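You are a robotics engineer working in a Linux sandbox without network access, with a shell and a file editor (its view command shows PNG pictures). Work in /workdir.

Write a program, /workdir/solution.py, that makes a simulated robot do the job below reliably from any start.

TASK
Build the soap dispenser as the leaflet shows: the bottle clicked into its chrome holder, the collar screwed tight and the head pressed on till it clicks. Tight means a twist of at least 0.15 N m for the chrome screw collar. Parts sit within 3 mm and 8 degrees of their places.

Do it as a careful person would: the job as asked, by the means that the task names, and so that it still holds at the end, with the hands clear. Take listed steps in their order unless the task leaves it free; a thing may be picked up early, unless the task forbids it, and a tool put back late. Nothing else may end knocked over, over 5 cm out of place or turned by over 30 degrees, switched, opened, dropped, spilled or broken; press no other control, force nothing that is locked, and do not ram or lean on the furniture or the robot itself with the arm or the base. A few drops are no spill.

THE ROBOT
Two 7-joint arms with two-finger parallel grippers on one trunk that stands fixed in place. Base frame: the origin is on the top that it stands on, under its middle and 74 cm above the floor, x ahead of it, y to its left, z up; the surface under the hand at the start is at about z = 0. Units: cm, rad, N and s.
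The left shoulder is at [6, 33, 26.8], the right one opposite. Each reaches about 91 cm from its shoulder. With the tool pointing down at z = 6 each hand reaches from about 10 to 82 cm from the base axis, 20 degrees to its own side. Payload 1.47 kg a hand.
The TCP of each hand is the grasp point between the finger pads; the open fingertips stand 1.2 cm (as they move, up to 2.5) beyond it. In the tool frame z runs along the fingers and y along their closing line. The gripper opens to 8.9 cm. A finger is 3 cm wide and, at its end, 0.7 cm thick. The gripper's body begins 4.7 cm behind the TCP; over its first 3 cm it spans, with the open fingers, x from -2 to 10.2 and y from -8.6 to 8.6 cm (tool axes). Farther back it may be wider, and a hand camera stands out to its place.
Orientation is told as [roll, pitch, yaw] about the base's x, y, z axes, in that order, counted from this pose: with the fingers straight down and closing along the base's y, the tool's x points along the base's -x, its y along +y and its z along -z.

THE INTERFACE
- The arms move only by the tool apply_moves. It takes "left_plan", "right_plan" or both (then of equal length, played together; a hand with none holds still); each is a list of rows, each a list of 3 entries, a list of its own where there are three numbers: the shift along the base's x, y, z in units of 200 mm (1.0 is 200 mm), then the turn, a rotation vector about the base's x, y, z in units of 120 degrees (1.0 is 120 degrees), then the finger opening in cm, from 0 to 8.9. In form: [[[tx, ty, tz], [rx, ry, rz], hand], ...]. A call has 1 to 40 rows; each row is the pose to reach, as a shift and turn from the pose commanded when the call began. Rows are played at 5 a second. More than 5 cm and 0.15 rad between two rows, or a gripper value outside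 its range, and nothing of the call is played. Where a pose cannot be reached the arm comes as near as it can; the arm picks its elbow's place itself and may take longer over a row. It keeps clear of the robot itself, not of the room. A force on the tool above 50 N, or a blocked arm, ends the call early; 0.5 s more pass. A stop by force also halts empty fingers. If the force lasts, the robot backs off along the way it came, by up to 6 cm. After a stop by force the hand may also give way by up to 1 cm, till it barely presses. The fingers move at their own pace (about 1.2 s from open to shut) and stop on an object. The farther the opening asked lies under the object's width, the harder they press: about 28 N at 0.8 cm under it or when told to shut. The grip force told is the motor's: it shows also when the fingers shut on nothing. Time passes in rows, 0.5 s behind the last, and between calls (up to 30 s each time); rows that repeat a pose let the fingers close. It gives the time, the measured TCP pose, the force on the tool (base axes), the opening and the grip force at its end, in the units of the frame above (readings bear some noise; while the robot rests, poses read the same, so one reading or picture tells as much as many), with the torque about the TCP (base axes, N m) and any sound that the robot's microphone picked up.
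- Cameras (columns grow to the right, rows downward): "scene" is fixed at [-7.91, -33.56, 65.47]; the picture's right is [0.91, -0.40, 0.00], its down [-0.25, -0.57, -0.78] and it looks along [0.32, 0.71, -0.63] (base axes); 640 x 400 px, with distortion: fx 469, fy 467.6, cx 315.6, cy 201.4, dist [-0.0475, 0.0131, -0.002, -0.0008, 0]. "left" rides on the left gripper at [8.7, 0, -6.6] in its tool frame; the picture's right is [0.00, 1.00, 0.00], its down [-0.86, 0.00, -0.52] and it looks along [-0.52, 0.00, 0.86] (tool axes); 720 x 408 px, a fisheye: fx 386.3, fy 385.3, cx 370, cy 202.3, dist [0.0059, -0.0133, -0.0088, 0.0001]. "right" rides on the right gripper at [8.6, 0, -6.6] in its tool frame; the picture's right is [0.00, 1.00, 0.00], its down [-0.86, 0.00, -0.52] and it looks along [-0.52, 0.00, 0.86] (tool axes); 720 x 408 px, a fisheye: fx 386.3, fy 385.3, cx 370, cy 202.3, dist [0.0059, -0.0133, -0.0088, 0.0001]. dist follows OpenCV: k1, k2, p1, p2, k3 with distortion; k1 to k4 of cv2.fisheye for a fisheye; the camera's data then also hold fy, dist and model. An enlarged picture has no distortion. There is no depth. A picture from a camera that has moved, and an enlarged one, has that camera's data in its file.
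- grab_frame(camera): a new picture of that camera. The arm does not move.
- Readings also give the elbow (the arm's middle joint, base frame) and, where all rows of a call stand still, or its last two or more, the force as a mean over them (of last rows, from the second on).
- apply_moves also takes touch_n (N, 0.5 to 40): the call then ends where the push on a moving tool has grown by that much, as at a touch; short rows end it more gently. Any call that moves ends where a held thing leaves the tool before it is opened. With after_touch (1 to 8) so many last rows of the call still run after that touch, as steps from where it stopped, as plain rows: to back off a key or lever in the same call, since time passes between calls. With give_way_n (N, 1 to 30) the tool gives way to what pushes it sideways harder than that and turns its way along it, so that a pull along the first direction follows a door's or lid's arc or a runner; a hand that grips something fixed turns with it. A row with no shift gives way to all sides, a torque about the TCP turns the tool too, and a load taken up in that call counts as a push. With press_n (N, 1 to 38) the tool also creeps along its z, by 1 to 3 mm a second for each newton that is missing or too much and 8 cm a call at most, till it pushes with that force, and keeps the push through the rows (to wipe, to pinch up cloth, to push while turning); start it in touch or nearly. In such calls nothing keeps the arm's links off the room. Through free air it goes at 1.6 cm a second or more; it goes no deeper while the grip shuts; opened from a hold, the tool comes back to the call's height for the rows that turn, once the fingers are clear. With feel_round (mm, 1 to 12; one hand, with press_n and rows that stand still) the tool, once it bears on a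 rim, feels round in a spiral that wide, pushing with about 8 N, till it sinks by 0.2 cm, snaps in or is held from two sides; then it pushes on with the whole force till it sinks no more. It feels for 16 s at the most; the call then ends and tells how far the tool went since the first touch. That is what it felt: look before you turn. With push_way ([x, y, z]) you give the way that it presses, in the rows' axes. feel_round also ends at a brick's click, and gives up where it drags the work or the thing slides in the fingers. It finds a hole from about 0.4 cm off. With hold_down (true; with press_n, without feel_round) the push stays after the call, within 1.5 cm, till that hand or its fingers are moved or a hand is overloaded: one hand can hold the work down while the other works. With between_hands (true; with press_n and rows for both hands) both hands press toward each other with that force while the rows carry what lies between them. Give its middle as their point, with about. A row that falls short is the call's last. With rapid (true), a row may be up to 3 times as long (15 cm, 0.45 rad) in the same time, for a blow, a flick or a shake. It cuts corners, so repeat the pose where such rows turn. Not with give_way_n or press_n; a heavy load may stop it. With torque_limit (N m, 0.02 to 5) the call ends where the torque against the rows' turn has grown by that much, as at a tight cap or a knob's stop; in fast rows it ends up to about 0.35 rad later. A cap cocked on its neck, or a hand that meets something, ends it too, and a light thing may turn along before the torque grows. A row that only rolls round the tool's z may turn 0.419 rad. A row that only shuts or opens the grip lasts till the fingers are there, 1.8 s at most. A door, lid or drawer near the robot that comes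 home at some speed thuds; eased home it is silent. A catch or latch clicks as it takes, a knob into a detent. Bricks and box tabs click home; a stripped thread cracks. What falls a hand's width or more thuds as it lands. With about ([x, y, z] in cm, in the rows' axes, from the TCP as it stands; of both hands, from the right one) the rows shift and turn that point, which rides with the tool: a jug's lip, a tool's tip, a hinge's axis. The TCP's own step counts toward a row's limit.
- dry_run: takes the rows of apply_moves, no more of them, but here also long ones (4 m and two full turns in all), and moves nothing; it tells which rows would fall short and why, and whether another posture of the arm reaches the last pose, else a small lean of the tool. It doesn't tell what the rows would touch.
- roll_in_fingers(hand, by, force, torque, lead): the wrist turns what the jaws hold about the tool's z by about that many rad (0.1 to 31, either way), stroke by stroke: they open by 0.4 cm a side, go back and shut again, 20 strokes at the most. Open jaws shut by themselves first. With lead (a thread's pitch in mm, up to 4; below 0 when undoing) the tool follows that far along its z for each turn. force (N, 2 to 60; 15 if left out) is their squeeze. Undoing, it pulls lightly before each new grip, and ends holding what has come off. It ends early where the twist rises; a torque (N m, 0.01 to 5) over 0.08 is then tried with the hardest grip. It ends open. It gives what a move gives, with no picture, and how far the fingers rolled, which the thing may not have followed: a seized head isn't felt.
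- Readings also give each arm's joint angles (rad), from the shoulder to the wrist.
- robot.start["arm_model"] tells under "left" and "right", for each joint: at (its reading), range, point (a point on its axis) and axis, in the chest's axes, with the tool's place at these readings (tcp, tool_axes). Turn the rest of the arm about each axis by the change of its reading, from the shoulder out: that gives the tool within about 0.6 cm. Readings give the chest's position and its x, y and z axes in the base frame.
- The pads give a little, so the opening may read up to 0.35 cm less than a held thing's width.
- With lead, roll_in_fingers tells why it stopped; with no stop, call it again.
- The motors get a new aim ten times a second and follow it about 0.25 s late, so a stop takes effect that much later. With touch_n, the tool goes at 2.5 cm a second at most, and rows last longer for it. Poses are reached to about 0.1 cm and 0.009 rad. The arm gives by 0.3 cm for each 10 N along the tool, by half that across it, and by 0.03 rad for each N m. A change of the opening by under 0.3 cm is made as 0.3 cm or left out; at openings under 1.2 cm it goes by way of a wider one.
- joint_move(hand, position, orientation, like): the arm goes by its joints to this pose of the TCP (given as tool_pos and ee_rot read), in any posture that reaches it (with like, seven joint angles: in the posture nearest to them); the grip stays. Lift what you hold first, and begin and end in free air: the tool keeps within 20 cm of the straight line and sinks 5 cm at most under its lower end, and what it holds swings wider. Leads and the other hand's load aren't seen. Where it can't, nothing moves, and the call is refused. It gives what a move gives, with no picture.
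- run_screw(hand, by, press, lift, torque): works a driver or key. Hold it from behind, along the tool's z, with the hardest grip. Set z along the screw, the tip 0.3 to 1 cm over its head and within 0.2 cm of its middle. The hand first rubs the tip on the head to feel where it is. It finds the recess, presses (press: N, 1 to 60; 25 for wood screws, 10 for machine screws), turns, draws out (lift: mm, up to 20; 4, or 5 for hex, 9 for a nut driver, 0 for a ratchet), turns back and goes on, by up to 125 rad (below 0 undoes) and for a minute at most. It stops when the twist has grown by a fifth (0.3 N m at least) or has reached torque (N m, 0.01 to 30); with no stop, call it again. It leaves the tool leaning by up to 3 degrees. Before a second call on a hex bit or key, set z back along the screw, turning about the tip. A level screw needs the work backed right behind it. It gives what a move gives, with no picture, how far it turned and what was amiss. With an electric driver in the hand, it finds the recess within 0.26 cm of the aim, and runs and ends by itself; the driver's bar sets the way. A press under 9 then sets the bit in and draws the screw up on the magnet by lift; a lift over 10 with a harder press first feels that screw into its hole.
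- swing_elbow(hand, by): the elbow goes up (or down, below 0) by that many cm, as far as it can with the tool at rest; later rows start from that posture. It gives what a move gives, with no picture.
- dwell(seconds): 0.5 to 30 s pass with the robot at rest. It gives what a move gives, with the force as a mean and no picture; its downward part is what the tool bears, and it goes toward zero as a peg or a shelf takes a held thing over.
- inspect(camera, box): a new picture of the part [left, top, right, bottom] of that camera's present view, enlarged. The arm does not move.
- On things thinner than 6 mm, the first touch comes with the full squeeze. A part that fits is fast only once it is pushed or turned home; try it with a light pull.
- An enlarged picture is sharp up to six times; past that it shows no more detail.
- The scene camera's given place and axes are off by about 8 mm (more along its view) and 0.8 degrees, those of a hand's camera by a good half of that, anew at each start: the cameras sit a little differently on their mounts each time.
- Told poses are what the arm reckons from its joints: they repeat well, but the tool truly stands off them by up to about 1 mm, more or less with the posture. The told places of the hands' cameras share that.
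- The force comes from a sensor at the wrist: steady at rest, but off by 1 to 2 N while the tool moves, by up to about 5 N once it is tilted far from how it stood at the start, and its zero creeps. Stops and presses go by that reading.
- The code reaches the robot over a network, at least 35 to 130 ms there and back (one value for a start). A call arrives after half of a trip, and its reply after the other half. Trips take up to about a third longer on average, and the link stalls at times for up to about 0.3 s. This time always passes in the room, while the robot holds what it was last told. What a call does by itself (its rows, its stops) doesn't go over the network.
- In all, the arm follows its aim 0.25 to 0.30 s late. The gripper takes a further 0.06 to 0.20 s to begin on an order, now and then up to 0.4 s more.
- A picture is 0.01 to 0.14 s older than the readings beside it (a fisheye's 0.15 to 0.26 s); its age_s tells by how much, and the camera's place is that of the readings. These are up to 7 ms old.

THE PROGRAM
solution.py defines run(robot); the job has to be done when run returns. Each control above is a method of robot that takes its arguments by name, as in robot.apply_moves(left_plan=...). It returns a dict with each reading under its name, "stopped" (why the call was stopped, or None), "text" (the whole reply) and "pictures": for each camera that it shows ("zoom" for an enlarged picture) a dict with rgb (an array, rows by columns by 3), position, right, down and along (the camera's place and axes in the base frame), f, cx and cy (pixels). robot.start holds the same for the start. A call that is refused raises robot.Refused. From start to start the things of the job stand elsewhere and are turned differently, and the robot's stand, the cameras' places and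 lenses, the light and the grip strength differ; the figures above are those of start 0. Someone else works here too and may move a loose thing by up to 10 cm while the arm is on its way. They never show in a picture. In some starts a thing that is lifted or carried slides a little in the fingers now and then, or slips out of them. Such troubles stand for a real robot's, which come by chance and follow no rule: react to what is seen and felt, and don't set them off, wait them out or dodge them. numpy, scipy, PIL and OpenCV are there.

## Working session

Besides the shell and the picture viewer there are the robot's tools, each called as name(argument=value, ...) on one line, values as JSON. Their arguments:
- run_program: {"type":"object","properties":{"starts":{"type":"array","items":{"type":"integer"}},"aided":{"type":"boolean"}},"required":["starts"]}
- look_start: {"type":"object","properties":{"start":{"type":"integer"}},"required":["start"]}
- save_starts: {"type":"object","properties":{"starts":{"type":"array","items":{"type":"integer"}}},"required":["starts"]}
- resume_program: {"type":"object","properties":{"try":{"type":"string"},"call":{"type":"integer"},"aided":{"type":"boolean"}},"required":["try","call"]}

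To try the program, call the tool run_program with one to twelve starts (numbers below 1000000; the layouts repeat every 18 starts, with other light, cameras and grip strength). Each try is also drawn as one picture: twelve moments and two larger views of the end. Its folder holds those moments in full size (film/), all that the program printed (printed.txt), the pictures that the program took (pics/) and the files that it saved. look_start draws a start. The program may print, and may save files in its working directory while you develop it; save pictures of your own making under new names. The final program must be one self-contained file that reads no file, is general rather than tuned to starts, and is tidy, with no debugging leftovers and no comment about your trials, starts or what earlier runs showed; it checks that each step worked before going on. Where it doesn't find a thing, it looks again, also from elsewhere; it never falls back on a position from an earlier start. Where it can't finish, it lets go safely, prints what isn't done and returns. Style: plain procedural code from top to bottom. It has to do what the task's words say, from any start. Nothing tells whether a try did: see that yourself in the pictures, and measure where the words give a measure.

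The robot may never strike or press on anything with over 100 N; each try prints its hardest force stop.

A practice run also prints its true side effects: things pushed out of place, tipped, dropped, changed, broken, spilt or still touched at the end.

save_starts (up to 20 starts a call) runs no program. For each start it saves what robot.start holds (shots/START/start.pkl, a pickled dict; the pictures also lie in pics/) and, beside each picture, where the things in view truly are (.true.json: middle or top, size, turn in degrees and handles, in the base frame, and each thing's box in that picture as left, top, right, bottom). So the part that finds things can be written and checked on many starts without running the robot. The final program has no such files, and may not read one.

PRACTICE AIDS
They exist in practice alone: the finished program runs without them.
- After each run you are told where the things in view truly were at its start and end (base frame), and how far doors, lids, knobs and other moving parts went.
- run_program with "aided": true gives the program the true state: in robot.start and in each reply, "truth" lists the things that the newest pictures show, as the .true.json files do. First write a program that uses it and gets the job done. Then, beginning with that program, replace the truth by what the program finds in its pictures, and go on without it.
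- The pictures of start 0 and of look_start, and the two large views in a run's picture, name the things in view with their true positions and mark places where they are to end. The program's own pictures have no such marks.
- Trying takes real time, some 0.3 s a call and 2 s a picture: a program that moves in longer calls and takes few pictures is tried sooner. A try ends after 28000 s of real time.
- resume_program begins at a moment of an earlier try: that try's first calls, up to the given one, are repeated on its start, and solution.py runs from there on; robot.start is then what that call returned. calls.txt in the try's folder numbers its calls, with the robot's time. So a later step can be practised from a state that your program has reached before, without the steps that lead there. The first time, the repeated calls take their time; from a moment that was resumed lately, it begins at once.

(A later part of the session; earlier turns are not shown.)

```bash
cd /workdir && cat dev/src/c_vision.py dev/src/d_search.py
```

```text
# ---------------------------------------------------------------- edges in pictures

def prepared(raw, hand, tool, opening):
    """A picture with its gradients, the nearest edge to each pixel and a map of what blocks the view."""
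    smooth = cv2.GaussianBlur(np.float32(raw["rgb"]), (0, 0), 0.9)
    light = 8 * (cv2.GaussianBlur(smooth, (0, 0), 8) + 60)
    dx, dy = cv2.Sobel(smooth, -1, 1, 0) / light, cv2.Sobel(smooth, -1, 0, 1) / light
    grain = max(0.004, float(np.median(np.hypot(dx, dy).max(2))))
    edges = cv2.Canny(np.int16(30 * dx / grain), np.int16(30 * dy / grain), 100, 160, L2gradient=True)
    gap, nearest = distance_transform_edt(edges == 0, return_indices=True)
    edge = np.square(dx + 1j * dy).mean(2)[tuple(nearest)]
    return dict(rgb=raw["rgb"], f=raw["f"], centre=np.array([raw["cx"], raw["cy"]], np.float32) - 0.5,
                hand=hand, tool=tool, opening=opening, dx=dx, dy=dy, gap=np.float32(gap), slant=np.angle(edge),
                depth=np.full(gap.shape, np.inf, np.float32), weight=abs(edge) / (abs(edge) + 0.02 ** 2))


def to_camera(picture):
    return inverse(picture["tool"] @ mounts[picture["hand"]])


def pixels(picture, points):
    return points[..., :2] * (picture["f"] / np.maximum(points[..., 2:], 0.5)) + picture["centre"]


def cover(picture, faces, rim=1):
    """Enters faces, given in the camera's frame, into the picture's depth map."""
    faces, layer = faces[faces[..., 2].min(1) > 0.5], picture["depth"].copy()
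    for face in faces[np.argsort(-faces[..., 2].max(1))]:
        corners = np.int32(pixels(picture, face).round())
        cv2.fillConvexPoly(layer, corners, face[:, 2].max())
        cv2.polylines(layer, [corners], True, face[:, 2].max(), rim)
    picture["depth"] = np.minimum(layer, picture["depth"])


def cover_balls(picture, balls):
    """Enters balls (x, y, z, radius) into the picture's depth map."""
    points = put(to_camera(picture), balls[:, :3])
    layer = picture["depth"].copy()
    for point, radius in zip(points, balls[:, 3]):
        if point[2] > 2 * radius:
            spot = np.int32(pixels(picture, point)).tolist()
            cv2.circle(layer, spot, int(picture["f"] * radius * length(point) / point[2] ** 2), point[2] - radius, -1)
    picture["depth"] = np.minimum(layer, picture["depth"])


def cover_hand(picture):
    faces = solid([block(low, high) for low, high in hand_boxes(picture["opening"])[:5]], 2)["faces"]
    cover(picture, put(inverse(mounts[picture["hand"]]), np.vstack([faces, faces * [1, -1, 1]])), 9)
    return picture


def in_view(picture, points):
    """Rows and columns of points in the camera's frame, and whether the picture shows them."""
    rows, columns = picture["depth"].shape
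    spot = (pixels(picture, points) + 0.5).astype(np.int32)
    row, column = spot[..., 1].clip(2, rows - 3), spot[..., 0].clip(2, columns - 3)
    shown = (row == spot[..., 1]) & (column == spot[..., 0]) & (points[..., 2] > 1)
    return row, column, shown & (points[..., 2] < picture["depth"][row, column])


def visible_edges(shape, eye):
    """Indices of the shape's outline and crease points that none of its faces hides from the eye."""
    rays = shape["points"] - eye
    one, other = (rays * shape["one"]).sum(1) < 0, (rays * shape["other"]).sum(1) < 0
    index = np.nonzero((one != other) | (shape["sharp"] & one))[0]
    offset = ((shape["faces"][:, 0] - eye) * shape["normals"]).sum(1)
    facing = offset < 0
    corners, rays = shape["faces"][facing] - eye, np.float32(rays[index])
    hidden = rays @ np.float32(shape["normals"][facing].T) < np.float32(offset[facing] - 0.01)
    for k in range(4):
        hidden &= rays @ np.float32(np.cross(corners[:, k - 1], corners[:, k]).T) <= 0
    return index[~hidden.any(1)]


def edge_offsets(picture, shape, pose, reach):
    """Seeks the picture's edges beside those of a shape, whose pose is in the camera's frame.

    Gives the shape's points, their normals in the picture, and each edge's offset and weight.
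    Normals and offsets are scaled so that the reach counts as one.
    """
    index = visible_edges(shape, inverse(pose)[:3, 3])
    index = index[in_view(picture, put(pose, shape["points"][index]))[2]]
    if len(index) < 8:
        return np.zeros((0, 3)), np.zeros((0, 2)), np.zeros(0), np.zeros(0)
    points = put(pose, shape["points"][index])
    spot = pixels(picture, points)
    along = unit(pixels(picture, points + 0.01 * shape["tangents"][index] @ pose[:3, :3].T) - spot)
    normal = np.c_[-along[:, 1], along[:, 0]]
    reach = max(2.0, picture["f"] * min(0.014, reach / points[:, 2].mean()))
    steps = np.arange(-int(reach) - 1, int(reach) + 2)
    lines = np.float32(spot[:, None] + steps[:, None] * normal[:, None])
    dx, dy = (cv2.remap(picture[key], lines, None, cv2.INTER_LINEAR) for key in ("dx", "dy"))
    nx, ny = normal.T[..., None, None]
    across, askew = length(dx * nx + dy * ny), length(dy * nx - dx * ny)[:, 1:-1]
    before, here, after = across[:, :-2], across[:, 1:-1], across[:, 2:]
    weight = ((here >= before) & (here > after) & (here > 2 * askew)) * here ** 2 / (here ** 2 + 0.012 ** 2)
    best = np.arange(len(index)), (weight * here ** 0.3 * np.exp(-1.5 * (steps[1:-1] / reach) ** 2)).argmax(1)
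    between = 0.5 * (before - after)[best] / ((before - 2 * here + after)[best] - 1e-9)
    return points, normal / reach, (steps[best[1] + 1] + between.clip(-0.5, 0.5)) / reach, weight[best]


def adjust(sightings, spread, reaches):
    """The change that best lays shapes on their edges; sightings(change) lists (picture, shape, pose)."""
    change, prior = np.zeros(len(spread)), 1 / (np.square(spread) + 1e-12)
    for reach in reaches:
        normal_matrix, pull = np.diag(prior), -prior * change
        varied = [sightings(change + 1e-4 * step) for step in np.eye(len(change))]
        for k, (picture, shape, pose) in enumerate(sightings(change)):
            points, normal, offset, weight = edge_offsets(picture, shape, pose, reach)
            moved = put(np.array([other[k][2] for other in varied]) @ inverse(pose), points)
            slope = ((pixels(picture, moved) - pixels(picture, points)) * normal).sum(2) / 1e-4
            weight = weight / (1 + (offset / 0.4) ** 2)
            normal_matrix += slope * weight @ slope.T
            pull += slope @ (weight * offset)
        change = change + np.linalg.solve(normal_matrix, pull)
    return change


def fit(name, pose, pictures, spread, reach=0.2, axes=EYE):
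    """Refines a thing's pose. Spread: how far it may shift along and turn about the given axes."""
    shape, local = SHAPES[name], inverse(axes) @ pose
    cameras = [to_camera(picture) @ axes for picture in pictures]

    def sightings(change):
        moved = nudged(local, change, shape["height"] / 2)
        return [(picture, shape, camera @ moved) for picture, camera in zip(pictures, cameras)]

    return axes @ nudged(local, adjust(sightings, spread, np.geomspace(reach, 0.04, 8)), shape["height"] / 2)


def sketches(shape, eyes):
    """For each eye, the indices of 96 of the shape's edge points that are visible from about there."""
    rays = eyes - shape["height"] / 2 * UP
    keys = np.c_[3 * unit(rays), np.log(length(rays))].round() @ [1, 8, 64, 512]
    keys, first, which = np.unique(keys, return_index=True, return_inverse=True)
    for key, eye in zip(keys, eyes[first]):
        if key not in shape["sketches"]:
            index = visible_edges(shape, eye)
            index = index[spaced(unit(shape["points"][index] - eye) * length(eye), 0.2)]
            shape["sketches"][key] = np.resize(random.permutation(index), 96)
    return np.array([shape["sketches"][key] for key in keys])[which]


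def matches(picture, shape, poses, slack, count=96):
    """For poses in the camera's frame: the share of the shape that lies along edges, and the share in view."""
    found, shown = np.zeros((2, len(poses)))
    middle = put(poses, shape["height"] / 2 * UP[None])[:, 0]
    framed = np.nonzero(abs(pixels(picture, middle) / picture["gap"].shape[::-1] - 0.5).max(1) < 0.75)[0]
    for start in range(0, len(framed), 2000):
        some = framed[start:start + 2000]
        pose = np.float32(poses[some])
        index = sketches(shape, inverse(pose)[:, :3, 3])[:, :count]
        points = put(pose, np.float32(shape["points"])[index])
        along = np.float32(shape["tangents"])[index] @ pose[:, :3, :3].swapaxes(1, 2)
        along = along * points[..., 2:] - points * along[..., 2:]
        row, column, seen = in_view(picture, points)
        reach = np.maximum(np.float32(slack * picture["f"]) / points[..., 2], 1.5)
        alike = -np.cos(2 * np.arctan2(along[..., 1], along[..., 0]) - picture["slant"][row, column])
        alike *= picture["weight"][row, column]
        found[some] = (seen * alike * np.exp(-np.square(picture["gap"][row, column] / reach))).mean(1)
        shown[some] = seen.mean(1)
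    return found, shown


def likeness(name, poses, pictures, slack, count=96):
    """How well the pictures show the thing at each pose, from 0 to about 1."""
    found, shown = np.stack([matches(p, SHAPES[name], to_camera(p) @ poses, slack, count) for p in pictures], 1)
    whole = np.minimum(1, 1.5 * shown.max(0)) if name != "leaflet" else 1
    return whole * found.sum(0) / (shown.sum(0) + 0.4)


def climb(rate, pose, spread, slack, height=0.0):
    """Tries poses round the best one so far, ever nearer and with ever less slack."""
    for scale in np.geomspace(1, 0.15, 6):
        changes = random.normal(size=(120, 6)) * spread * scale
        changes[0] = 0
        tries = nudged(pose, changes, height)
        pose = tries[rate(tries, slack * scale).argmax()]
    return pose


def fit_mount(hand, pictures):
    """Finds how the camera sits on its hand from pictures of the fingers; tells how well they fit."""
    shapes = [finger_shape(picture["opening"]) for picture in pictures]

    def rate(tries, slack):
        return np.mean([matches(p, shape, inverse(tries), slack)[0] for p, shape in zip(pictures, shapes)], 0)

    def sightings(change):
        return [(p, shape, inverse(nudged(rough, change))) for p, shape in zip(pictures, shapes)]

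    tries = shifted(CAMERA_MOUNT, random.normal(size=(4000, 3)) * 0.55)
    tries = tries[np.argsort(-rate(tries, 0.2))[:5]]
    tries = np.array([climb(rate, one, [0.15] * 3 + [0] * 3, 0.2) for one in tries])
    rough = tries[rate(tries, 0.05).argmax()]
    mounts[hand] = nudged(rough, adjust(sightings, [0.5] * 3 + [0.02] * 3, np.geomspace(0.12, 0.02, 10)))
    return rate(mounts[hand][None], 0.03)[0]


# ---------------------------------------------------------------- finding things

PARTS = ("bottle", "seal", "chamber", "ball", "spring", "piston", "collar", "head")
ROUND = ("seal", "chamber", "ball", "spring", "piston", "collar")
ON_BOARD = {"ball": frame([-7.0, -2.4, 1.9]), "piston": frame([-4.2, 2.2, 0.8])}

# thing -> the tilts, in degrees, at which it may come to rest; the plainest things first
RESTS = {"holder": (0,), "leaflet": (0,), "board": (0,), "seal": (0, 180), "collar": (0, 90, 150),
         "chamber": (83, 66, 180), "head": (0, 180, 74, -74), "bottle": (90, 0), "piston": (94,),
         "spring": (0, 90), "ball": (0,)}
USUAL_SCORE = {"holder": 0.42, "leaflet": 0.48, "board": 0.46, "seal": 0.6, "collar": 0.44, "chamber": 0.5,
               "head": 0.44, "bottle": 0.26, "piston": 0.45, "spring": 0.38, "ball": 0.3}


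def middle_of(name, pose):
    return put(pose, SHAPES[name]["height"] / 2 * UP[None])[..., 0, :]


def resting(name, degrees):
    """The thing's pose at that tilt on the table, with its middle over the origin. The head rolls onto its nozzle."""
    pose = frame(axes=turn(degrees * DEGREE * Y)) @ yawed((name == "head") * 0.2 * np.sin(degrees * DEGREE))
    points = put(pose, SHAPES[name]["points"])
    return shifted(pose, -points.min(0) - np.ptp(points, axis=0) * [0.5, 0.5, 0])


def floor_under(spots):
    """The height of the table, the board or the holder's tray at these spots."""
    height = np.zeros(len(spots))
    for name, half, top in (("board", (9.5, 4.5), 0.8), ("holder", (3.7, 3.7), 0.55)):
        if name in places:
            height[(abs(put(inverse(places[name]), spots)[:, :2]) < half).all(1)] = top
    return height


def lies_free(name, pose):
    """Whether the thing is too far from all others to lean or lie on them."""
    if name in ON_BOARD and name not in taken:
        return True
    own = cKDTree(put(pose, SHAPES[name]["skin"])[:, :2])
    others = [put(places[other], SHAPES[other]["skin"]) for other in places if other not in (name, "stand")]
    return all(own.query(points[:, :2], distance_upper_bound=1)[0].min() > 0.3 for points in others)


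def neck_shown(pose, pictures):
    """The share of the bottle's neck that is thick with edges: its thread tells it from the bottom."""
    neck, busy, seen = SHAPES["bottle"]["skin"], 0.0, 0.1
    neck = put(pose, neck[neck[:, 2] > 9.2] * [0.7, 0.7, 1])
    for picture in pictures:
        points = put(to_camera(picture), neck)
        row, column, shown = in_view(picture, points)
        near = picture["gap"][row, column] * points[:, 2] < 0.3 * picture["f"]
        busy, seen = busy + np.mean(shown * near * picture["weight"][row, column]), seen + shown.mean()
    return busy / seen


def polished(name, pose, pictures, shift, angle):
    """A rough pose made exact, after its score. Height and tilt stay unless the pictures say otherwise."""
    def rate(tries, slack):
        return likeness(name, tries, pictures, slack)

    results = []
    for spread, doubt in (([shift, shift, 0, 0, 0, angle], 0), ([shift, shift, 0.5, 0.1, 0.1, angle], 0.03)):
        pose = fit(name, climb(rate, pose, spread, 1.2 * shift, SHAPES[name]["height"] / 2), pictures, spread)
        if name == "bottle":
            doubt += 0.3 * (0.6 - neck_shown(pose, pictures))
        results.append((rate(pose[None], 0.08)[0] - doubt, pose))
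        if name not in PARTS or lies_free(name, pose):
            break
    return max(results, key=lambda result: result[0])


def guesses(name, degrees, pictures, low, high):
    """Scores and poses of the thing at one tilt, from a search over its turns and an area of the table."""
    rest = resting(name, degrees)
    size = length(put(rest, SHAPES[name]["points"])[:, :2]).max()
    step = 0.25 + 0.07 * size
    spots = np.mgrid[low[0]:high[0]:step, low[1]:high[1]:step, 0:1].reshape(3, -1).T
    spots[:, 2] = floor_under(spots)
    busy = np.full(len(spots), 100 * (name == "leaflet"))
    for picture in pictures:
        points = put(to_camera(picture), spots + 1.5 * UP)
        row, column, shown = in_view(picture, points)
        busy += shown * np.where(picture["gap"][row, column] * points[:, 2] < min(size, 4) * picture["f"], 1, -2)
    spots = spots[busy > 0]
    turns = np.arange(0, np.pi if name == "holder" else 2 * np.pi, 1.7 * step / size)
    if name in ROUND and degrees % 180 == 0:
        turns = turns[:1]
    if name == "leaflet":
        turns = turns[np.sin(turns) < -0.8]
    turned = yawed(turns) @ rest
    rough = np.array([likeness(name, shifted(one, spots), pictures, step, 24) for one in turned])
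    which, where = np.unravel_index(np.argsort(-rough, axis=None)[:3000], rough.shape)
    poses = shifted(turned[which], spots[where])
    scores = likeness(name, poses, pictures, step)
    found = []
    while len(found) < 8 and scores.max(initial=0) > 0.1:
        best = scores.argmax()
        found.append(polished(name, poses[best], pictures, step, step / size))
        if name == "bottle" and degrees:
            found.append(polished(name, found[-1][1] @ frame(8.6 * UP, FINGERS_DOWN), pictures, step, step / size))
        alike = np.cos(turns[which] - turns[which[best]]) > 0.5
        scores[alike & (length(spots[where] - spots[where[best]]) < 0.8 + size / 4)] = 0
    return found


def cover_thing(pictures, name):
    """Marks what a known thing hides, and its edges as explained."""
    for picture in pictures:
        pose, shape = to_camera(picture) @ places[name], SHAPES[name]
        points = put(pose, shape["points"][visible_edges(shape, inverse(pose)[:3, 3])])
        for spot in pixels(picture, points[in_view(picture, points)[2]]):
            cv2.circle(picture["weight"], np.int32(spot).tolist(), 4 if name in PARTS else 5, 0.25, -1)
        nearness, rim = (0.3, 15) if name == "leaflet" else (1, 1)
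        cover(picture, nearness * put(pose, shape["faces"]), rim)


def find_bags(pictures):
    """Balls that enclose the large, strongly coloured things other than the board."""
    spots = np.mgrid[-9:70:2, -85:85:2, 0:1].reshape(3, -1).T * 1.0
    votes = np.zeros(len(spots))
    for picture in pictures:
        shade = np.log(cv2.blur(np.float32(picture["rgb"]), (5, 5)) + 10)
        coloured = np.uint8(np.ptp(shade - np.median(shade[picture["gap"] > 20], axis=0), axis=2) > 0.55)
        for operation, width in ((cv2.MORPH_OPEN, 15), (cv2.MORPH_CLOSE, 61), (cv2.MORPH_OPEN, 61)):
            coloured = cv2.morphologyEx(coloured, operation, np.ones((width, width), np.uint8))
        row, column, shown = in_view(picture, put(to_camera(picture), spots + 7 * UP))
        shown &= np.isinf(picture["depth"][row, column])
        votes += shown * (coloured[row, column] - 0.45)
    if "board" in places:
        votes *= length(spots - places["board"][:3, 3]) > 15
    return np.array([(x, y, z, 2.8) for x, y, _ in spots[votes > 0] for z in (2, 6.5, 11)]).reshape(-1, 4)
```

```bash
cd /workdir && cat dev/src/e_arm.py dev/src/f_scene.py
```

```text
# ---------------------------------------------------------------- readings and plain moves

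def call(control, **arguments):
    reply = getattr(state["robot"], control)(**arguments)
    state.update(reply)
    state["sounds"] += re.findall("snap|pop", str(reply.get("heard")))
    return reply


def tool(hand):
    return frame(state[hand + "_tool_pos"], Rotation.from_euler("xyz", state[hand + "_ee_rot"]).as_matrix() @ FINGERS_DOWN)


def joints(hand):
    return np.array(state[hand + "_joint angles"])


def other_than(hand):
    return "left" if hand == "right" else "right"


def play(hand, shift, turning, count, rest=0, **options):
    """Plays even rows to a shift and turn, and more rows at rest; tells why they ended early, if they did."""
    rows = [[(share * shift / 20).tolist(), (share * turning / (120 * DEGREE)).tolist(), float(openings[hand])]
            for share in np.minimum(1, np.arange(1, count + rest + 1) / count)]
    return call("apply_moves", **{hand + "_plan": rows}, **options)["stopped"]


def move(hand, pose, step=2.0, **options):
    """Moves the tool along a straight line."""
    now = tool(hand)
    shift, turning = (pose - now)[:3, 3], turn_vector(pose[:3, :3] @ now[:3, :3].T)
    return play(hand, shift, turning, min(36, 1 + int(max(length(shift) / step, length(turning) / 0.1))), **options)


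def grip(hand, opening, **options):
    if opening != openings[hand]:
        openings[hand] = opening
        play(hand, STILL, STILL, 1, **options)


def look(hand, point=None, half=0.0, box=(166, 0, 574, 408)):
    """An enlarged picture: of the box, or of what lies within 'half' of the point."""
    if point is not None:
        lens, ray = state["lenses"][hand], put(inverse(tool(hand) @ mounts[hand]), point[None])[0]
        spot = [lens["cx"], lens["cy"]] + unit(ray[:2]) * lens["f"] * np.arctan2(length(ray[:2]), ray[2])
        side = int(np.clip(2 * lens["f"] * half / length(ray), 130, 408))
        left, top = np.clip(spot - side / 2, 0, [720 - side, 408 - side]).astype(int).tolist()
        box = left, top, left + side, top + side
    raw = call("inspect", camera=hand, box=list(box))["pictures"]["zoom"]
    return prepared(raw, hand, tool(hand), state[hand + "_opening"])


# ---------------------------------------------------------------- the arms among the things

def chain(hand, angles):
    """For rows of joint angles: the tool's poses, and a point and the axis of each joint."""
    model = state["arm_model"][hand]
    pose = frame(np.tile(state["chest position"], (len(angles), 1)), np.transpose(state["chest axes"]))
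    points, axes = [], []
    for point, axis, angle in zip(np.array(model["point"]), unit(np.array(model["axis"])), (angles - model["at"]).T):
        points.append(put(pose, point[None])[:, 0])
        axes.append(pose[:, :3, :3] @ axis)
        turned = turn(np.outer(angle, axis))
        pose = pose @ frame(point - turned @ point, turned)
    return pose @ frame(model["tcp"], np.transpose(model["tool_axes"])), np.stack(points, 1), np.stack(axes, 1)


def solve(hand, poses, angles):
    """Joint angles for the tool poses, from the given ones on, and whether they reach them."""
    low, high = np.transpose(state["arm_model"][hand]["range"])
    freedom = np.tile([1, 1, 0.4, 1, 1, 1, 1], (len(angles), 1))
    for _ in range(30):
        reached, points, axes = chain(hand, angles)
        miss = np.c_[(poses - reached)[:, :3, 3] / 25, turn_vector((poses @ inverse(reached))[:, :3, :3])]
        slope = np.concatenate([np.cross(axes, reached[:, None, :3, 3] - points) / 25, axes], 2) * freedom[..., None]
        step = freedom * (slope @ np.linalg.solve(slope.swapaxes(1, 2) @ slope + 0.002 * np.eye(6), miss[..., None]))[..., 0]
        angles = np.clip(angles + step / np.maximum(1, 2 * abs(step).max(1))[:, None], low + 0.04, high - 0.04)
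    return angles, length(miss) < 0.004


def postures(hand, poses):
    """The easiest joint angles for each tool pose, and their strain: infinite where it is out of reach."""
    wrists = put(poses, -25 * UP[None])[:, 0] - [6, 33 * SIDE[hand], 0]
    seeds = np.array([[0, 0, 0, 1.8, twist, 1.3, roll] for twist in (-0.7, 0.7) for roll in (-2, 0, 2)])
    seeds = seeds[:, None] + np.outer(-SIDE[hand] * np.arctan2(wrists[:, 1], wrists[:, 0]), np.eye(7)[0])
    angles, reached = solve(hand, np.tile(poses, (len(seeds), 1, 1)), seeds.reshape(-1, 7))
    spare = abs(angles[..., None] - state["arm_model"][hand]["range"]).min(2)
    strain = np.square(angles) @ [0.05, 0.1, 0.3, 0, 0.05, 0, 0.01] + (0.4 - spare).clip(0).sum(1)
    strain = np.where(reached, strain + (0.4 - abs(np.sin(angles[:, 5]))).clip(0), np.inf).reshape(len(seeds), -1)
    for posture in (posture for side, posture in shunned if side == hand):
        apart = (poses - chain(hand, posture[None])[0]) / [0.7, 0.7, 0.7, 14]
        strain += 3 * np.exp(-np.square(apart).sum((1, 2)))
    return angles.reshape(seeds.shape)[strain.argmin(0), np.arange(len(poses))], strain.min(0)


def with_radius(points, radius):
    return np.concatenate([points, np.full(points.shape[:-1] + (1,), radius)], -1)


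def arm_balls(hand, angles):
    """For rows of joint angles: the tool's poses, and balls that enclose the arm from wrist to shoulder."""
    poses, points, axes = chain(hand, angles)
    shoulder, upper, elbow, wrist = points[:, 1:5].swapaxes(0, 1)
    lower = wrist + axes[:, 4] * ((elbow - wrist) * axes[:, 4]).sum(1)[:, None]
    links = ((wrist, lower, 9, 6), (elbow, elbow, 1, 9), (upper, shoulder, 6, 7.5))
    return poses, np.concatenate([with_radius(np.linspace(a, b, n, axis=1), r) for a, b, n, r in links], 1)


def parking(hand):
    return frame([26, 45 * SIDE[hand], 45], turn((np.pi + 0.55 * SIDE[hand]) * UP) @ FINGERS_DOWN)


def obstacles(hand, without=None):
    """Balls (x, y, z, radius) on the things and, if a hand is given, on the other arm."""
    balls = [state["bags"]]
    if hand:
        pose, arm = arm_balls(other_than(hand), joints(other_than(hand))[None])
        balls += [arm[0], with_radius(put(pose[0], np.array([[0, 0, -1], [3, 0, -9], [0, 0, -21]])), 9)]
    for name, place in places.items():
        if name not in (without, held.get("name")):
            balls.append(with_radius(put(place, SHAPES[name]["skin"]), {"leaflet": 1.5, "stand": 0.3}.get(name, 0.03)))
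    return np.vstack(balls)


def hand_gaps(poses, opening, balls, floor=0.0):
    """The room round the fingers at each tool pose; the hand's body needs three times as much."""
    low, high = np.float32(hand_boxes(opening).swapaxes(0, 1))
    middle, half = (high + low) / 2, (high - low) / 2
    heights = np.minimum(put(poses, middle), put(poses, middle * [1, -1, 1]))[..., 2]
    gaps = heights - abs(poses[:, 2, :3]) @ half.T - floor
    centres, radii = np.float32(balls[:, :3].T), np.float32(balls[:, 3])
    for gap, back in zip(gaps, np.float32(inverse(poses))):
        if gap.min() > 0 and len(balls):
            points = back[:3, :3] @ centres + back[:3, 3:]
            points[1] = abs(points[1])
            near = (abs(points - np.float32([[2.7], [0], [-13]])) - radii < np.float32([[13], [11], [18]])).all(0)
            outside = (abs(points[:, near] - middle[..., None]) - half[..., None]).clip(0)
            gap[:] = np.minimum(gap, (np.sqrt(np.square(outside).sum(1)) - radii[near]).min(1, initial=9))
    return np.minimum(gaps[:, :3].min(1), gaps[:, 3:].min(1) / 3)


def load_points(hand):
    """Some points of what the hand holds, in the tool frame."""
    if held.get("hand") != hand:
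        return np.zeros((0, 3))
    points = SHAPES[held["name"]]["skin"]
    return put(held["pose"], points[spaced(points, 1.2)])


def robot_gaps(hand, angles, opening, balls, load=()):
    """The room round the fingers, for rows of joint angles. The arm and the points of a load need more."""
    poses, arms = arm_balls(hand, angles)
    body = np.concatenate([arms[:, :13], with_radius(put(poses, np.array([[2, 0, -7], [0, 0, -22]])), 9)], 1)
    walls = np.minimum(body[..., :2] - state["room"][0], state["room"][1] - body[..., :2]).min(2) - body[..., 3]
    gaps = np.minimum(hand_gaps(poses, opening, np.vstack([balls, [6, 33 * SIDE[hand], 27, 8.5]])), walls.min(1) / 3)
    tall = balls[(balls[:, 2] > 7) & (length(balls[:, :2] - [6, 33 * SIDE[hand]]) > 7)]
    for k, arm in enumerate(arms[:, :13]):
        gaps[k] = min(gaps[k], (cdist(arm[:, :3], tall[:, :3]) - arm[:, 3:] - tall[:, 3]).min() / 3,
                      (arm[:, 2] - arm[:, 3] - 7).min() / 3)
        if len(load):
            points, near = put(poses[k], load), balls[length(balls[:, :3] - poses[k, :3, 3]) - balls[:, 3] < 18]
            gaps[k] = min(gaps[k], (cdist(points, near[:, :3]) - near[:, 3]).min(initial=points[:, 2].min()) / 4)
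    return gaps


def lifted(hand, angles):
    """Joint angles that hold the tool higher up and well in front of the shoulder."""
    pose, base = chain(hand, angles[None])[0][0], np.array([6, 33 * SIDE[hand], 0])
    out = (pose[:3, 3] - base) * LEVEL
    spots = [np.minimum(base + unit(out) * np.clip(length(out), 27, 84 - z) + z * UP, [far, 99, 99])
             for z, far in ((18, 99), (30, 40), (42, 32))]
    found, reached = solve(hand, frame(spots, pose[:3, :3]), np.tile(angles, (3, 1)))
    return [angles - [0, 0.15, 0, 0.25, 0, 0, 0], *found[reached]]


def leg_cost(hand, start, end, ends, room):
    """The cost of a move by the joints: long and narrow ways cost more, blocked ones infinitely.

    Ends: the tool's place and its room at both ends of the journey. Only near these may a way be narrower.
    """
    spots = chain(hand, np.linspace(start, end, 15))[0][:, :3, 3]
    swerve, way = length(spots - np.linspace(spots[0], spots[-1], 15)).max(), length(np.diff(spots, axis=0)).sum()
    if swerve > 17 or spots[:, 2].min() < min(spots[0, 2], spots[-1, 2]) - 4:
        return np.inf
    for count in (6, 6 + int(way / 2 + 4 * abs(end - start).max())):
        path = np.linspace(start, end, count)[1:]
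        gaps, away = room(path), cdist(chain(hand, path)[0][:, :3, 3], ends[:, :3])
        if (gaps < (ends[:, 3] - 0.2 * abs(ends[:, 3]) - 0.05 + 0.015 * away).min(1, initial=0.6)).any():
            return np.inf
    return 1 + length(end - start) + 0.5 * way * (2 - gaps).clip(0).mean()


def swing(hand, pose, posture):
    """A move by the joints; tells whether the robot took it on."""
    orientation = Rotation.from_matrix(pose[:3, :3] @ FINGERS_DOWN).as_euler("xyz")
    try:
        call("joint_move", hand=hand, position=pose[:3, 3].tolist(), orientation=orientation.tolist(),
             like=posture.tolist())
    except state["robot"].Refused:
        return False
    feel_load()
    if state["stopped"]:
        raise RuntimeError(state["stopped"])
    return True


def travel(hand, pose, posture):
    """Takes the tool to a pose in free air, by the cheapest clear way; tells whether there is one."""
    balls, start, opening = obstacles(hand), joints(hand), state[hand + "_opening"]
    load = np.vstack([load_points(hand), [0, opening / 2, 2], [0, -opening / 2, 2]])

    def room(path):
        return robot_gaps(hand, path, opening, balls, load)

    stops = np.array([start, posture, *lifted(hand, start), *lifted(hand, posture),
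                      *lifted(hand, (start + posture) / 2)[1:], [0, -0.3, 0, 1.9, 0, 1.5, 0],
                      *[angles for side, angles in trail if side == hand][-4:]])
    ends = np.c_[chain(hand, stops[:2])[0][:, :3, 3], room(stops[:2])]
    costs = np.where(cdist(stops, stops) > 0.02, 1 + cdist(stops, stops), np.inf)
    costs[0, 1] = 1
    known, refusals, here = np.isinf(costs), [], 0
    trail.extend([(hand, start), (hand, posture)])
    while here != 1:
        total, onward = dijkstra(costs.T, indices=1, return_predecessors=True)
        if np.isinf(total[here]):
            shunned.append((hand, posture))
            return False
        route = [here]
        while route[-1] != 1:
            route.append(onward[route[-1]])
        unchecked, there = [leg for leg in zip(route, route[1:]) if not known[leg]], route[1]
        for a, b in unchecked:
            known[a, b], costs[a, b] = True, leg_cost(hand, stops[a], stops[b], ends, room)
        if unchecked:
            continue
        if swing(hand, pose if there == 1 else chain(hand, stops[there][None])[0][0], stops[there]):
            trail.insert(-1, (hand, stops[there]))
            here = there
        else:
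            costs[slice(None) if there in refusals else here, there] = np.inf
            refusals.append(there)
    return True


def in_reach(hand, pose, by_rows=False):
    """Whether the robot itself holds that the tool can get there."""
    now = tool(hand)
    row = [((pose - now)[:3, 3] / 20).tolist(), (turn_vector(pose[:3, :3] @ now[:3, :3].T) / (120 * DEGREE)).tolist()]
    text = state["robot"].dry_run(**{hand + "_plan": [row + [float(openings[hand])]]})["text"]
    return "every row is in reach" in text or (not by_rows and "another posture of the arm reaches" in text)


def go_to_any(hand, poses, costs=0.0, descent=0.0):
    """Travels to the handiest of the tool poses from which the tool can go down that far."""
    angles, strain = postures(hand, poses)
    gaps = robot_gaps(hand, angles, state[hand + "_opening"], obstacles(hand))
    costs = np.where(gaps > 0.4, costs + strain + 0.04 * length(angles - joints(hand)) + (2.5 - gaps).clip(0), np.inf)
    for k in np.argsort(costs)[:np.isfinite(costs).sum()]:
        if in_reach(hand, shifted(poses[k], -descent * UP)) and travel(hand, poses[k], angles[k]):
            return
    raise RuntimeError(f"the {hand} arm cannot get there")


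def park(hand):
    """Raises the hand out of the other one's way."""
    if length((parking(hand) - tool(hand))[:3, 3]) > 1 and not travel(hand, parking(hand), state["parked"][hand]):
        move(hand, shifted(tool(hand), 4 * UP), touch_n=8)
        raise RuntimeError(f"the {hand} arm has no clear way back")


def view_from(hand, point, distance, leans=(0,)):
    """Brings the camera to where it looks at the point, leaning by one of these angles from straight down."""
    park(other_than(hand))
    leaning = frame(axes=turn(np.outer(np.pi + np.array(leans), X))) @ frame(-distance * UP)
    cameras = frame(point) @ yawed(np.arange(12) * np.pi / 6)[None] @ leaning[:, None]
    go_to_any(hand, cameras.reshape(-1, 4, 4) @ inverse(mounts[hand]), np.repeat(np.arange(len(leans)), 12))


# ---------------------------------------------------------------- the survey

def calibrate(hand):
    """Finds the hand's camera mount, and gives the pictures of the fingers that it rests on."""
    pictures = []
    for opening, box in ((1.8, (250, 168, 490, 408)), (4.5, (250, 168, 490, 408)), (8.9, (166, 0, 574, 408))):
        grip(hand, opening)
        pictures.append(look(hand, box=box))
    if fit_mount(hand, pictures) < 0.2:
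        mounts[hand] = CAMERA_MOUNT
        raise RuntimeError(f"the {hand} camera does not show the fingers")
    return pictures


def best_guess(name, pictures, low, high, enough=0.85):
    """The score and pose of the likeliest sighting in an area, or None. Refuted sightings are left out."""
    best = 0.0, None
    for degrees in RESTS[name]:
        for score, pose in guesses(name, degrees, pictures, low, high):
            doubts = sum(length(middle_of(name, pose) - spot) < 1.5 for other, spot in refuted if other == name)
            best = max(best, (score * 0.6 ** doubts, pose), key=lambda guess: guess[0])
        if best[0] > enough * USUAL_SCORE[name]:
            break
    return best


def true_up(pictures, finger_pictures, things):
    """Corrects both camera mounts so that all pictures agree on the things."""
    fingers = [(picture, finger_shape(picture["opening"])) for picture in finger_pictures]

    def moved(change):
        return {name: nudged(pose, step) for (name, pose), step in zip({**mounts, **things}.items(), change.reshape(-1, 6))}

    def sightings(change):
        poses = moved(change)
        return ([(p, shape, inverse(poses[p["hand"]])) for p, shape in fingers]
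                + [(p, SHAPES[name], inverse(p["tool"] @ poses[p["hand"]]) @ poses[name]) for p in pictures for name in things])

    spread = [0.1, 0.1, 0.1, 0.01, 0.01, 0.01] * 2 + [1, 1, 0, 0, 0, 0.03] * len(things)
    poses = moved(adjust(sightings, spread, np.geomspace(0.8, 0.02, 24)))
    mounts.update({hand: poses[hand] for hand in SIDE})


def work_area(ahead=27):
    """Opposite corners of the part of the table round the holder."""
    x, y = places["holder"][:2, 3]
    return (1, y - 46), (x + ahead, y + 46)


def read_survey(pictures, finger_pictures):
    """Enters into 'places' all that the pictures show of the things not yet built in."""
    for name in set(places) - {"stand", "holder", "leaflet", *built}:
        del places[name]
    if finger_pictures:
        things = {name: best_guess(name, pictures, (8, -60), (55, 60)) for name in ("holder", "seal", "collar")}
        true_up(pictures, finger_pictures, {name: pose for name, (score, pose) in things.items() if score > 0.25})
    for name in places:
        cover_thing(pictures, name)
    for name in RESTS:
        if name in places:
            continue
        if name == "holder":
            score, pose = best_guess(name, pictures, (8, -45), (50, 45))
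        elif name in ON_BOARD and name not in taken and "board" in places:
            score, pose = 1, places["board"] @ ON_BOARD[name]
        else:
            score, pose = best_guess(name, pictures, *work_area(45 if name == "leaflet" else 30))
        if score > 0.45 * USUAL_SCORE[name]:
            places[name] = pose
            cover_thing(pictures, name)
        elif name in ("holder", "leaflet"):
            raise RuntimeError(f"the {name} is not in sight")
        if name == "board":
            state["bags"] = find_bags(pictures)
            for picture in pictures:
                cover_balls(picture, state["bags"])
    x, y = places["holder"][:2, 3]
    state["room"] = np.array([[-50, y - 86], [x + 42, y + 95]])


def survey():
    """Looks over the whole table with both hands, each time from somewhat other places."""
    pictures, finger_pictures = [], []
    first = "holder" not in places
    for hand, side in SIDE.items():
        for x, y in ((27, 46), (33, 26), (27, 7)):
            grip(hand, 8.9)
            view_from(hand, np.array([x, y * side, 0]) + (not first) * random.uniform(-4, 4, 3) * [1, 1, 0], 52, (0, 0.2))
            pictures.append(look(hand))
        if first:
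            finger_pictures += calibrate(hand)
    for picture in pictures:
        cover_hand(picture)
    read_survey(pictures, finger_pictures)
```

```bash
cd /workdir && cat dev/src/g_plan.py
```

```text
# ---------------------------------------------------------------- choosing a grasp

# part -> the bands by which it may be gripped, the best first: low end, high end and width
BANDS = {"bottle": [(0.5, 8.5, 5.8)], "seal": [(0.6, 0.9, 3.8)], "chamber": [(6.4, 10.6, 2.22), (2.5, 5.6, 0.53)],
         "ball": [(0.5, 0.6, 1.1)], "spring": [(0.1, 2.5, 1.58)], "piston": [(1.8, 5.75, 1.0)],
         "collar": [(0.0, 2.35, 4.55)], "head": [(2.52, 2.66, 3.12)]}

# part -> how far under its width the fingers are told to close
SQUEEZE = {"bottle": 0.8, "seal": 0.3, "chamber": 0.8, "ball": 0.5, "spring": 0.4, "piston": 0.8,
           "collar": 0.85, "head": 0.8}

# part -> the height up to which the fingers must leave it free, so that it can go in
FREE_END = {"bottle": 3.9, "seal": 0.3, "chamber": 6.2, "ball": 0.0, "spring": 0.85, "piston": 2.3,
            "collar": -0.5, "head": -1.0}

# part -> heights of its lowest point: where it first meets the dispenser, where it is let go, and at home
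HEIGHTS = {"bottle": (3.9, 0.6, 0.52), "seal": (11.9, 11.8, 11.32), "chamber": (12.2, 6.2, 1.53),
           "ball": (12.7, 12.7, 8.15), "spring": (12.55, 11.85, 8.5), "piston": (12.55, 10.6, 10.6),
           "collar": (17.4, 11.0, 10.3), "head": (17.4, 16.9, 16.27)}


def equal_poses(name, pose):
    """All poses in which the part looks as it does in this one, in steps of 15 degrees."""
    if name in ROUND:
        axis = UP if name == "ball" else pose[:3, 2] * (-1 if name == "spring" and pose[2, 2] < 0 else 1)
        level = unit(np.cross(axis, X) if abs(axis[2]) > 0.99 else np.cross(UP, axis))
        pose = frame(middle_of(name, pose) - axis * SHAPES[name]["height"] / 2, np.c_[np.cross(level, axis), level, axis])
    poses = pose @ yawed(np.arange(0, 360, {"head": 360, "bottle": 90}.get(name, 15)) * DEGREE)
    if name == "spring" and tilt(pose) > 1:
        poses = np.concatenate([poses, poses @ frame(2.6 * UP, FINGERS_DOWN)])
    return poses


def holds(name, band, axes, free):
    """Poses of the part between the pads that leave its lower end free, and how firm each is."""
    low, high, width = band
    tip = fingertip(width)
    spots = np.mgrid[-4:4.1:0.125, 0:1, tip - 3:tip + 3.5:0.1].reshape(3, -1).T
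    poses = frame(spots - axes[:, 2] * (low + high) / 2, axes)
    x, _, z = put(poses, np.outer(np.linspace(low, high, 30), UP)).T
    inset = np.minimum(1.46 - abs(x), 1.87 - abs(z - tip + 2))
    firm = ((inset > 0.08).mean(0) * max(1, (high - low) / 2.6)).clip(0, 1) * (inset.max(0) / 0.3).clip(0, 1)
    good = (firm > 0.3) & (put(inverse(poses), np.array([[-1.5, 0, tip], [1.5, 0, tip]]))[..., 2].min(1) > free)
    firm *= 0.75 + 0.25 * inset.max(0).clip(0, 1) - 0.05 * abs(x[inset.argmax(0), range(len(spots))])
    poses, firm = poses[good], firm[good]
    wider = SHAPES[name]["points"] @ axes.T
    wider = wider[abs(wider[:, 1]) > width / 2 + 0.05] * [1, 0, 1]
    x, _, z = (poses[:, None, :3, 3] + wider[spaced(wider, 0.15)]).T
    room = np.maximum(abs(x) - 1.5, z - tip).min(0, initial=0.3)
    firm = (firm + room) * (room > 0.12)
    order = np.argsort(-firm)[:np.count_nonzero(firm)]
    order = order[np.sort(spaced(poses[order, :3, 3] * [0.3, 0, 1], 0.009 * np.sqrt(len(order))))]
    return poses[order], firm[order]


def lean(poses):
    """How far the fingers point away from straight down."""
    return np.pi - tilt(poses)


def worth_of(gap):
    return 1.5 * np.clip(gap, 0, 0.35) + 0.1 * np.clip(gap, 0, 1.5) - 9 * (gap < 0.1)


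def grasps(name, band, goals, free, balls):
    """Rows (merit, tool pose, part in the tool frame) of the grasps that have room and can serve a goal."""
    width, own = band[2], with_radius(SHAPES[name]["skin"], 0)
    starts, found = equal_poses(name, places[name]), []
    balls = balls[length(balls[:, :3] - places[name][:3, 3]) < 30]
    for pitch, spin in np.mgrid[-130:131:10, 0:360:15 if name == "head" else 360].reshape(2, -1).T * DEGREE:
        axes = turn(-pitch * Y) @ FINGERS_DOWN @ turn(spin * UP)
        back = frame(axes=axes.T)
        here, there = (ends[(lean(ends @ back) < 1.6) & (abs((ends @ back)[:, 2, 1]) < 0.55)]
                       for ends in (starts, goals))
        poses, firm = holds(name, band, axes, free) if len(here) and len(there) else ((), ())
        if not len(poses):
            continue
        room = 2 * hand_gaps(inverse(poses), width + 1, own, -99)
        merit = firm + room.clip(0, 0.35) - 0.4 * lean(there @ back).min() ** 2 + 0.2 * min(pitch, 0)
        tools, merit = inverse(poses[room > 0.15]), merit[room > 0.15]
        for start in here:
            over_table = hand_gaps(start @ tools, width, own[:0])
            hope, best = merit + worth_of(over_table), (-3, 0)
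            for k in np.argsort(-hope):
                if hope[k] > best[0] + 0.03:
                    gap = hand_gaps(start @ tools[k:k + 1], width + 1, balls)[0]
                    best = max(best, (min(hope[k], merit[k] + worth_of(gap)), k))
            if best[0] > -3:
                pose = start @ tools[best[1]]
                found.append((best[0] - 0.4 * lean(pose) ** 2, pose, inverse(tools[best[1]])))
    return sorted(found, key=lambda row: -row[0])[:400]


def clear_ways(hand, opening, pose, posture, grasp, balls, lifts):
    """Yields shifts along which the hand can leave a grasp, first up and then straight on, with the last posture."""
    back, axis = -pose[:3, 2], (pose @ grasp)[:3, 2]
    out = unit((pose[:3, 3] - [6, 33 * SIDE[hand], 0]) * LEVEL)
    ways = unit(np.array([UP, UP + back, back, UP + 0.5 * out, UP + X, UP + axis, 0.2 * UP + axis, axis, UP - axis]))
    for lift in lifts:
        for way in ways[ways[:, 2] > 0.1]:
            shifts = lift * UP + np.outer([0, 0.5, 1, 1.5, 2, 3, 4, 5, 6, 7, 8], way)
            angles, reached = solve(hand, shifted(pose, shifts), np.tile(posture, (len(shifts), 1)))
            if reached.all() and robot_gaps(hand, angles, opening, balls).min() > 0.06:
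                yield shifts, angles[-1]


def comes_free(name, shifts, balls):
    """Whether the part can follow these shifts from where it lies."""
    points, near = put(places[name], SHAPES[name]["skin"]), balls[length(balls[:, :3] - places[name][:3, 3]) < 25]
    gaps = np.array([(cdist(points + shift, near[:, :3]) - near[:, 3]).min(initial=9) for shift in (STILL, *shifts[2:])])
    return gaps[1:].min() > min(0.2, gaps[0] - 0.03 + 0.1 * (gaps[0] < 0.1)) and gaps[-1] > 0.6


def hover(name):
    """How far above the place where it is let go a part is brought first."""
    return HEIGHTS[name][0] - HEIGHTS[name][1] + 4


def landing(hand, name, opening, grasp, goals, balls):
    """The handiest of the goals for a part that is held so: its cost, the tool's pose there and the posture above."""
    poses = goals @ inverse(grasp)
    above, strain = postures(hand, shifted(poses, hover(name) * UP))
    below, reached = solve(hand, poses, above)
    strain = np.where(reached, strain + 0.02 * length(above - joints(hand)), np.inf)
    best = np.inf, None, None
    for k in np.argsort(strain):
        if strain[k] < best[0]:
            gap = robot_gaps(hand, np.linspace(below[k], above[k], 3), opening, balls)
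            cost = strain[k] + (0.4 - gap[0]).clip(0) + 0.4 * (2 - gap[2]).clip(0)
            if gap.min() > 0.08 and cost < best[0] and in_reach(hand, poses[k]):
                best = cost, poses[k], above[k]
    return best


def best_plan(name, width, rows, goals):
    """The best of these grasps by which either hand can bring the part to one of the goals, or None."""
    balls, opening = {hand: obstacles(hand, name) for hand in SIDE}, width + 1
    own, options, plans = with_radius(put(places[name], SHAPES[name]["skin"]), 0), [], []
    for hand in SIDE if rows else ():
        angles, strain = postures(hand, np.array([row[1] for row in rows]))
        strain += 0.03 * length(angles - joints(hand))
        options += [(row[0] - 0.25 * s, hand, a, *row[1:]) for row, a, s in zip(rows, angles, strain) if s < np.inf]
    for merit, hand, posture, pose, grasp in sorted(options, key=lambda option: -option[0]):
        if robot_gaps(hand, posture[None], opening, balls[hand])[0] < 0.06:
            continue
        setting = hand, opening, pose, posture, grasp, balls[hand]
        way, above = next(((shifts[-1], end) for shifts, end in clear_ways(*setting, [0])
                           if hand_gaps(shifted(pose, shifts), opening, own).min() > 0.05), (None, None))
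        out = next((shifts for shifts, _ in clear_ways(*setting, [0, 0.7]) if comes_free(name, shifts, balls[hand])), None)
        if way is not None and out is not None and in_reach(hand, pose) and in_reach(hand, shifted(pose, way)):
            cost = landing(hand, name, opening, grasp, goals, balls[hand])[0]
            if cost < np.inf:
                plans.append(dict(merit=merit - 0.25 * cost, hand=hand, width=width, pose=pose, grasp=grasp,
                                  way=way, posture=above, out=out))
        if len(plans) == 3:
            break
    return max(plans, key=lambda plan: plan["merit"], default=None)


def plan_grasp(name, goals, free):
    """A plan to bring the part to one of the goals, or None. Firm grasps come first, then roomier ones."""
    for band in BANDS[name]:
        for margin in (0, 0.5):
            rows = grasps(name, band, goals, free, obstacles(None, name) + [0, 0, 0, margin])
            plan = best_plan(name, band[2], rows, goals)
            if plan:
                return plan
    return None


def in_dispenser(height):
    """The pose of a part at that height over the holder, the head's nozzle toward the robot."""
    holder = places["holder"]
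    return shifted(holder, height * UP) @ yawed(0 if holder[0, 1] > 0 else np.pi)


def entry_poses(name):
    return equal_poses(name, in_dispenser(HEIGHTS[name][1]))


def free_places(name, rest):
    """Poses of the part at that rest on a few open stretches of the table, its top never toward the leaflet."""
    low, high = work_area(18)
    spots = np.mgrid[20:high[0]:2, low[1]:high[1]:2, 0:1].reshape(3, -1).T * 1.0
    balls = np.vstack([obstacles(None, name), with_radius(in_dispenser(15)[:3, 3], 3)])
    room = (cdist(spots[:, :2], balls[:, :2]) - balls[:, 3] - 0.5 * balls[:, 2].clip(0, 22)).min(1)
    spots = spots[np.argsort(0.03 * length(spots - places[name][:3, 3]) - room.clip(0, 10))]
    spots = [spots[0], spots[(length(spots - spots[0]) > 20).argmax()]]
    poses = yawed(np.arange(12) * np.pi / 6) @ rest
    if tilt(rest) > 0.1:
        poses = np.concatenate([poses, poses @ yawed(np.pi)])
    return np.concatenate([shifted(poses[poses[:, 0, 2] < 0.3], spot + 0.05 * UP) for spot in spots])
```

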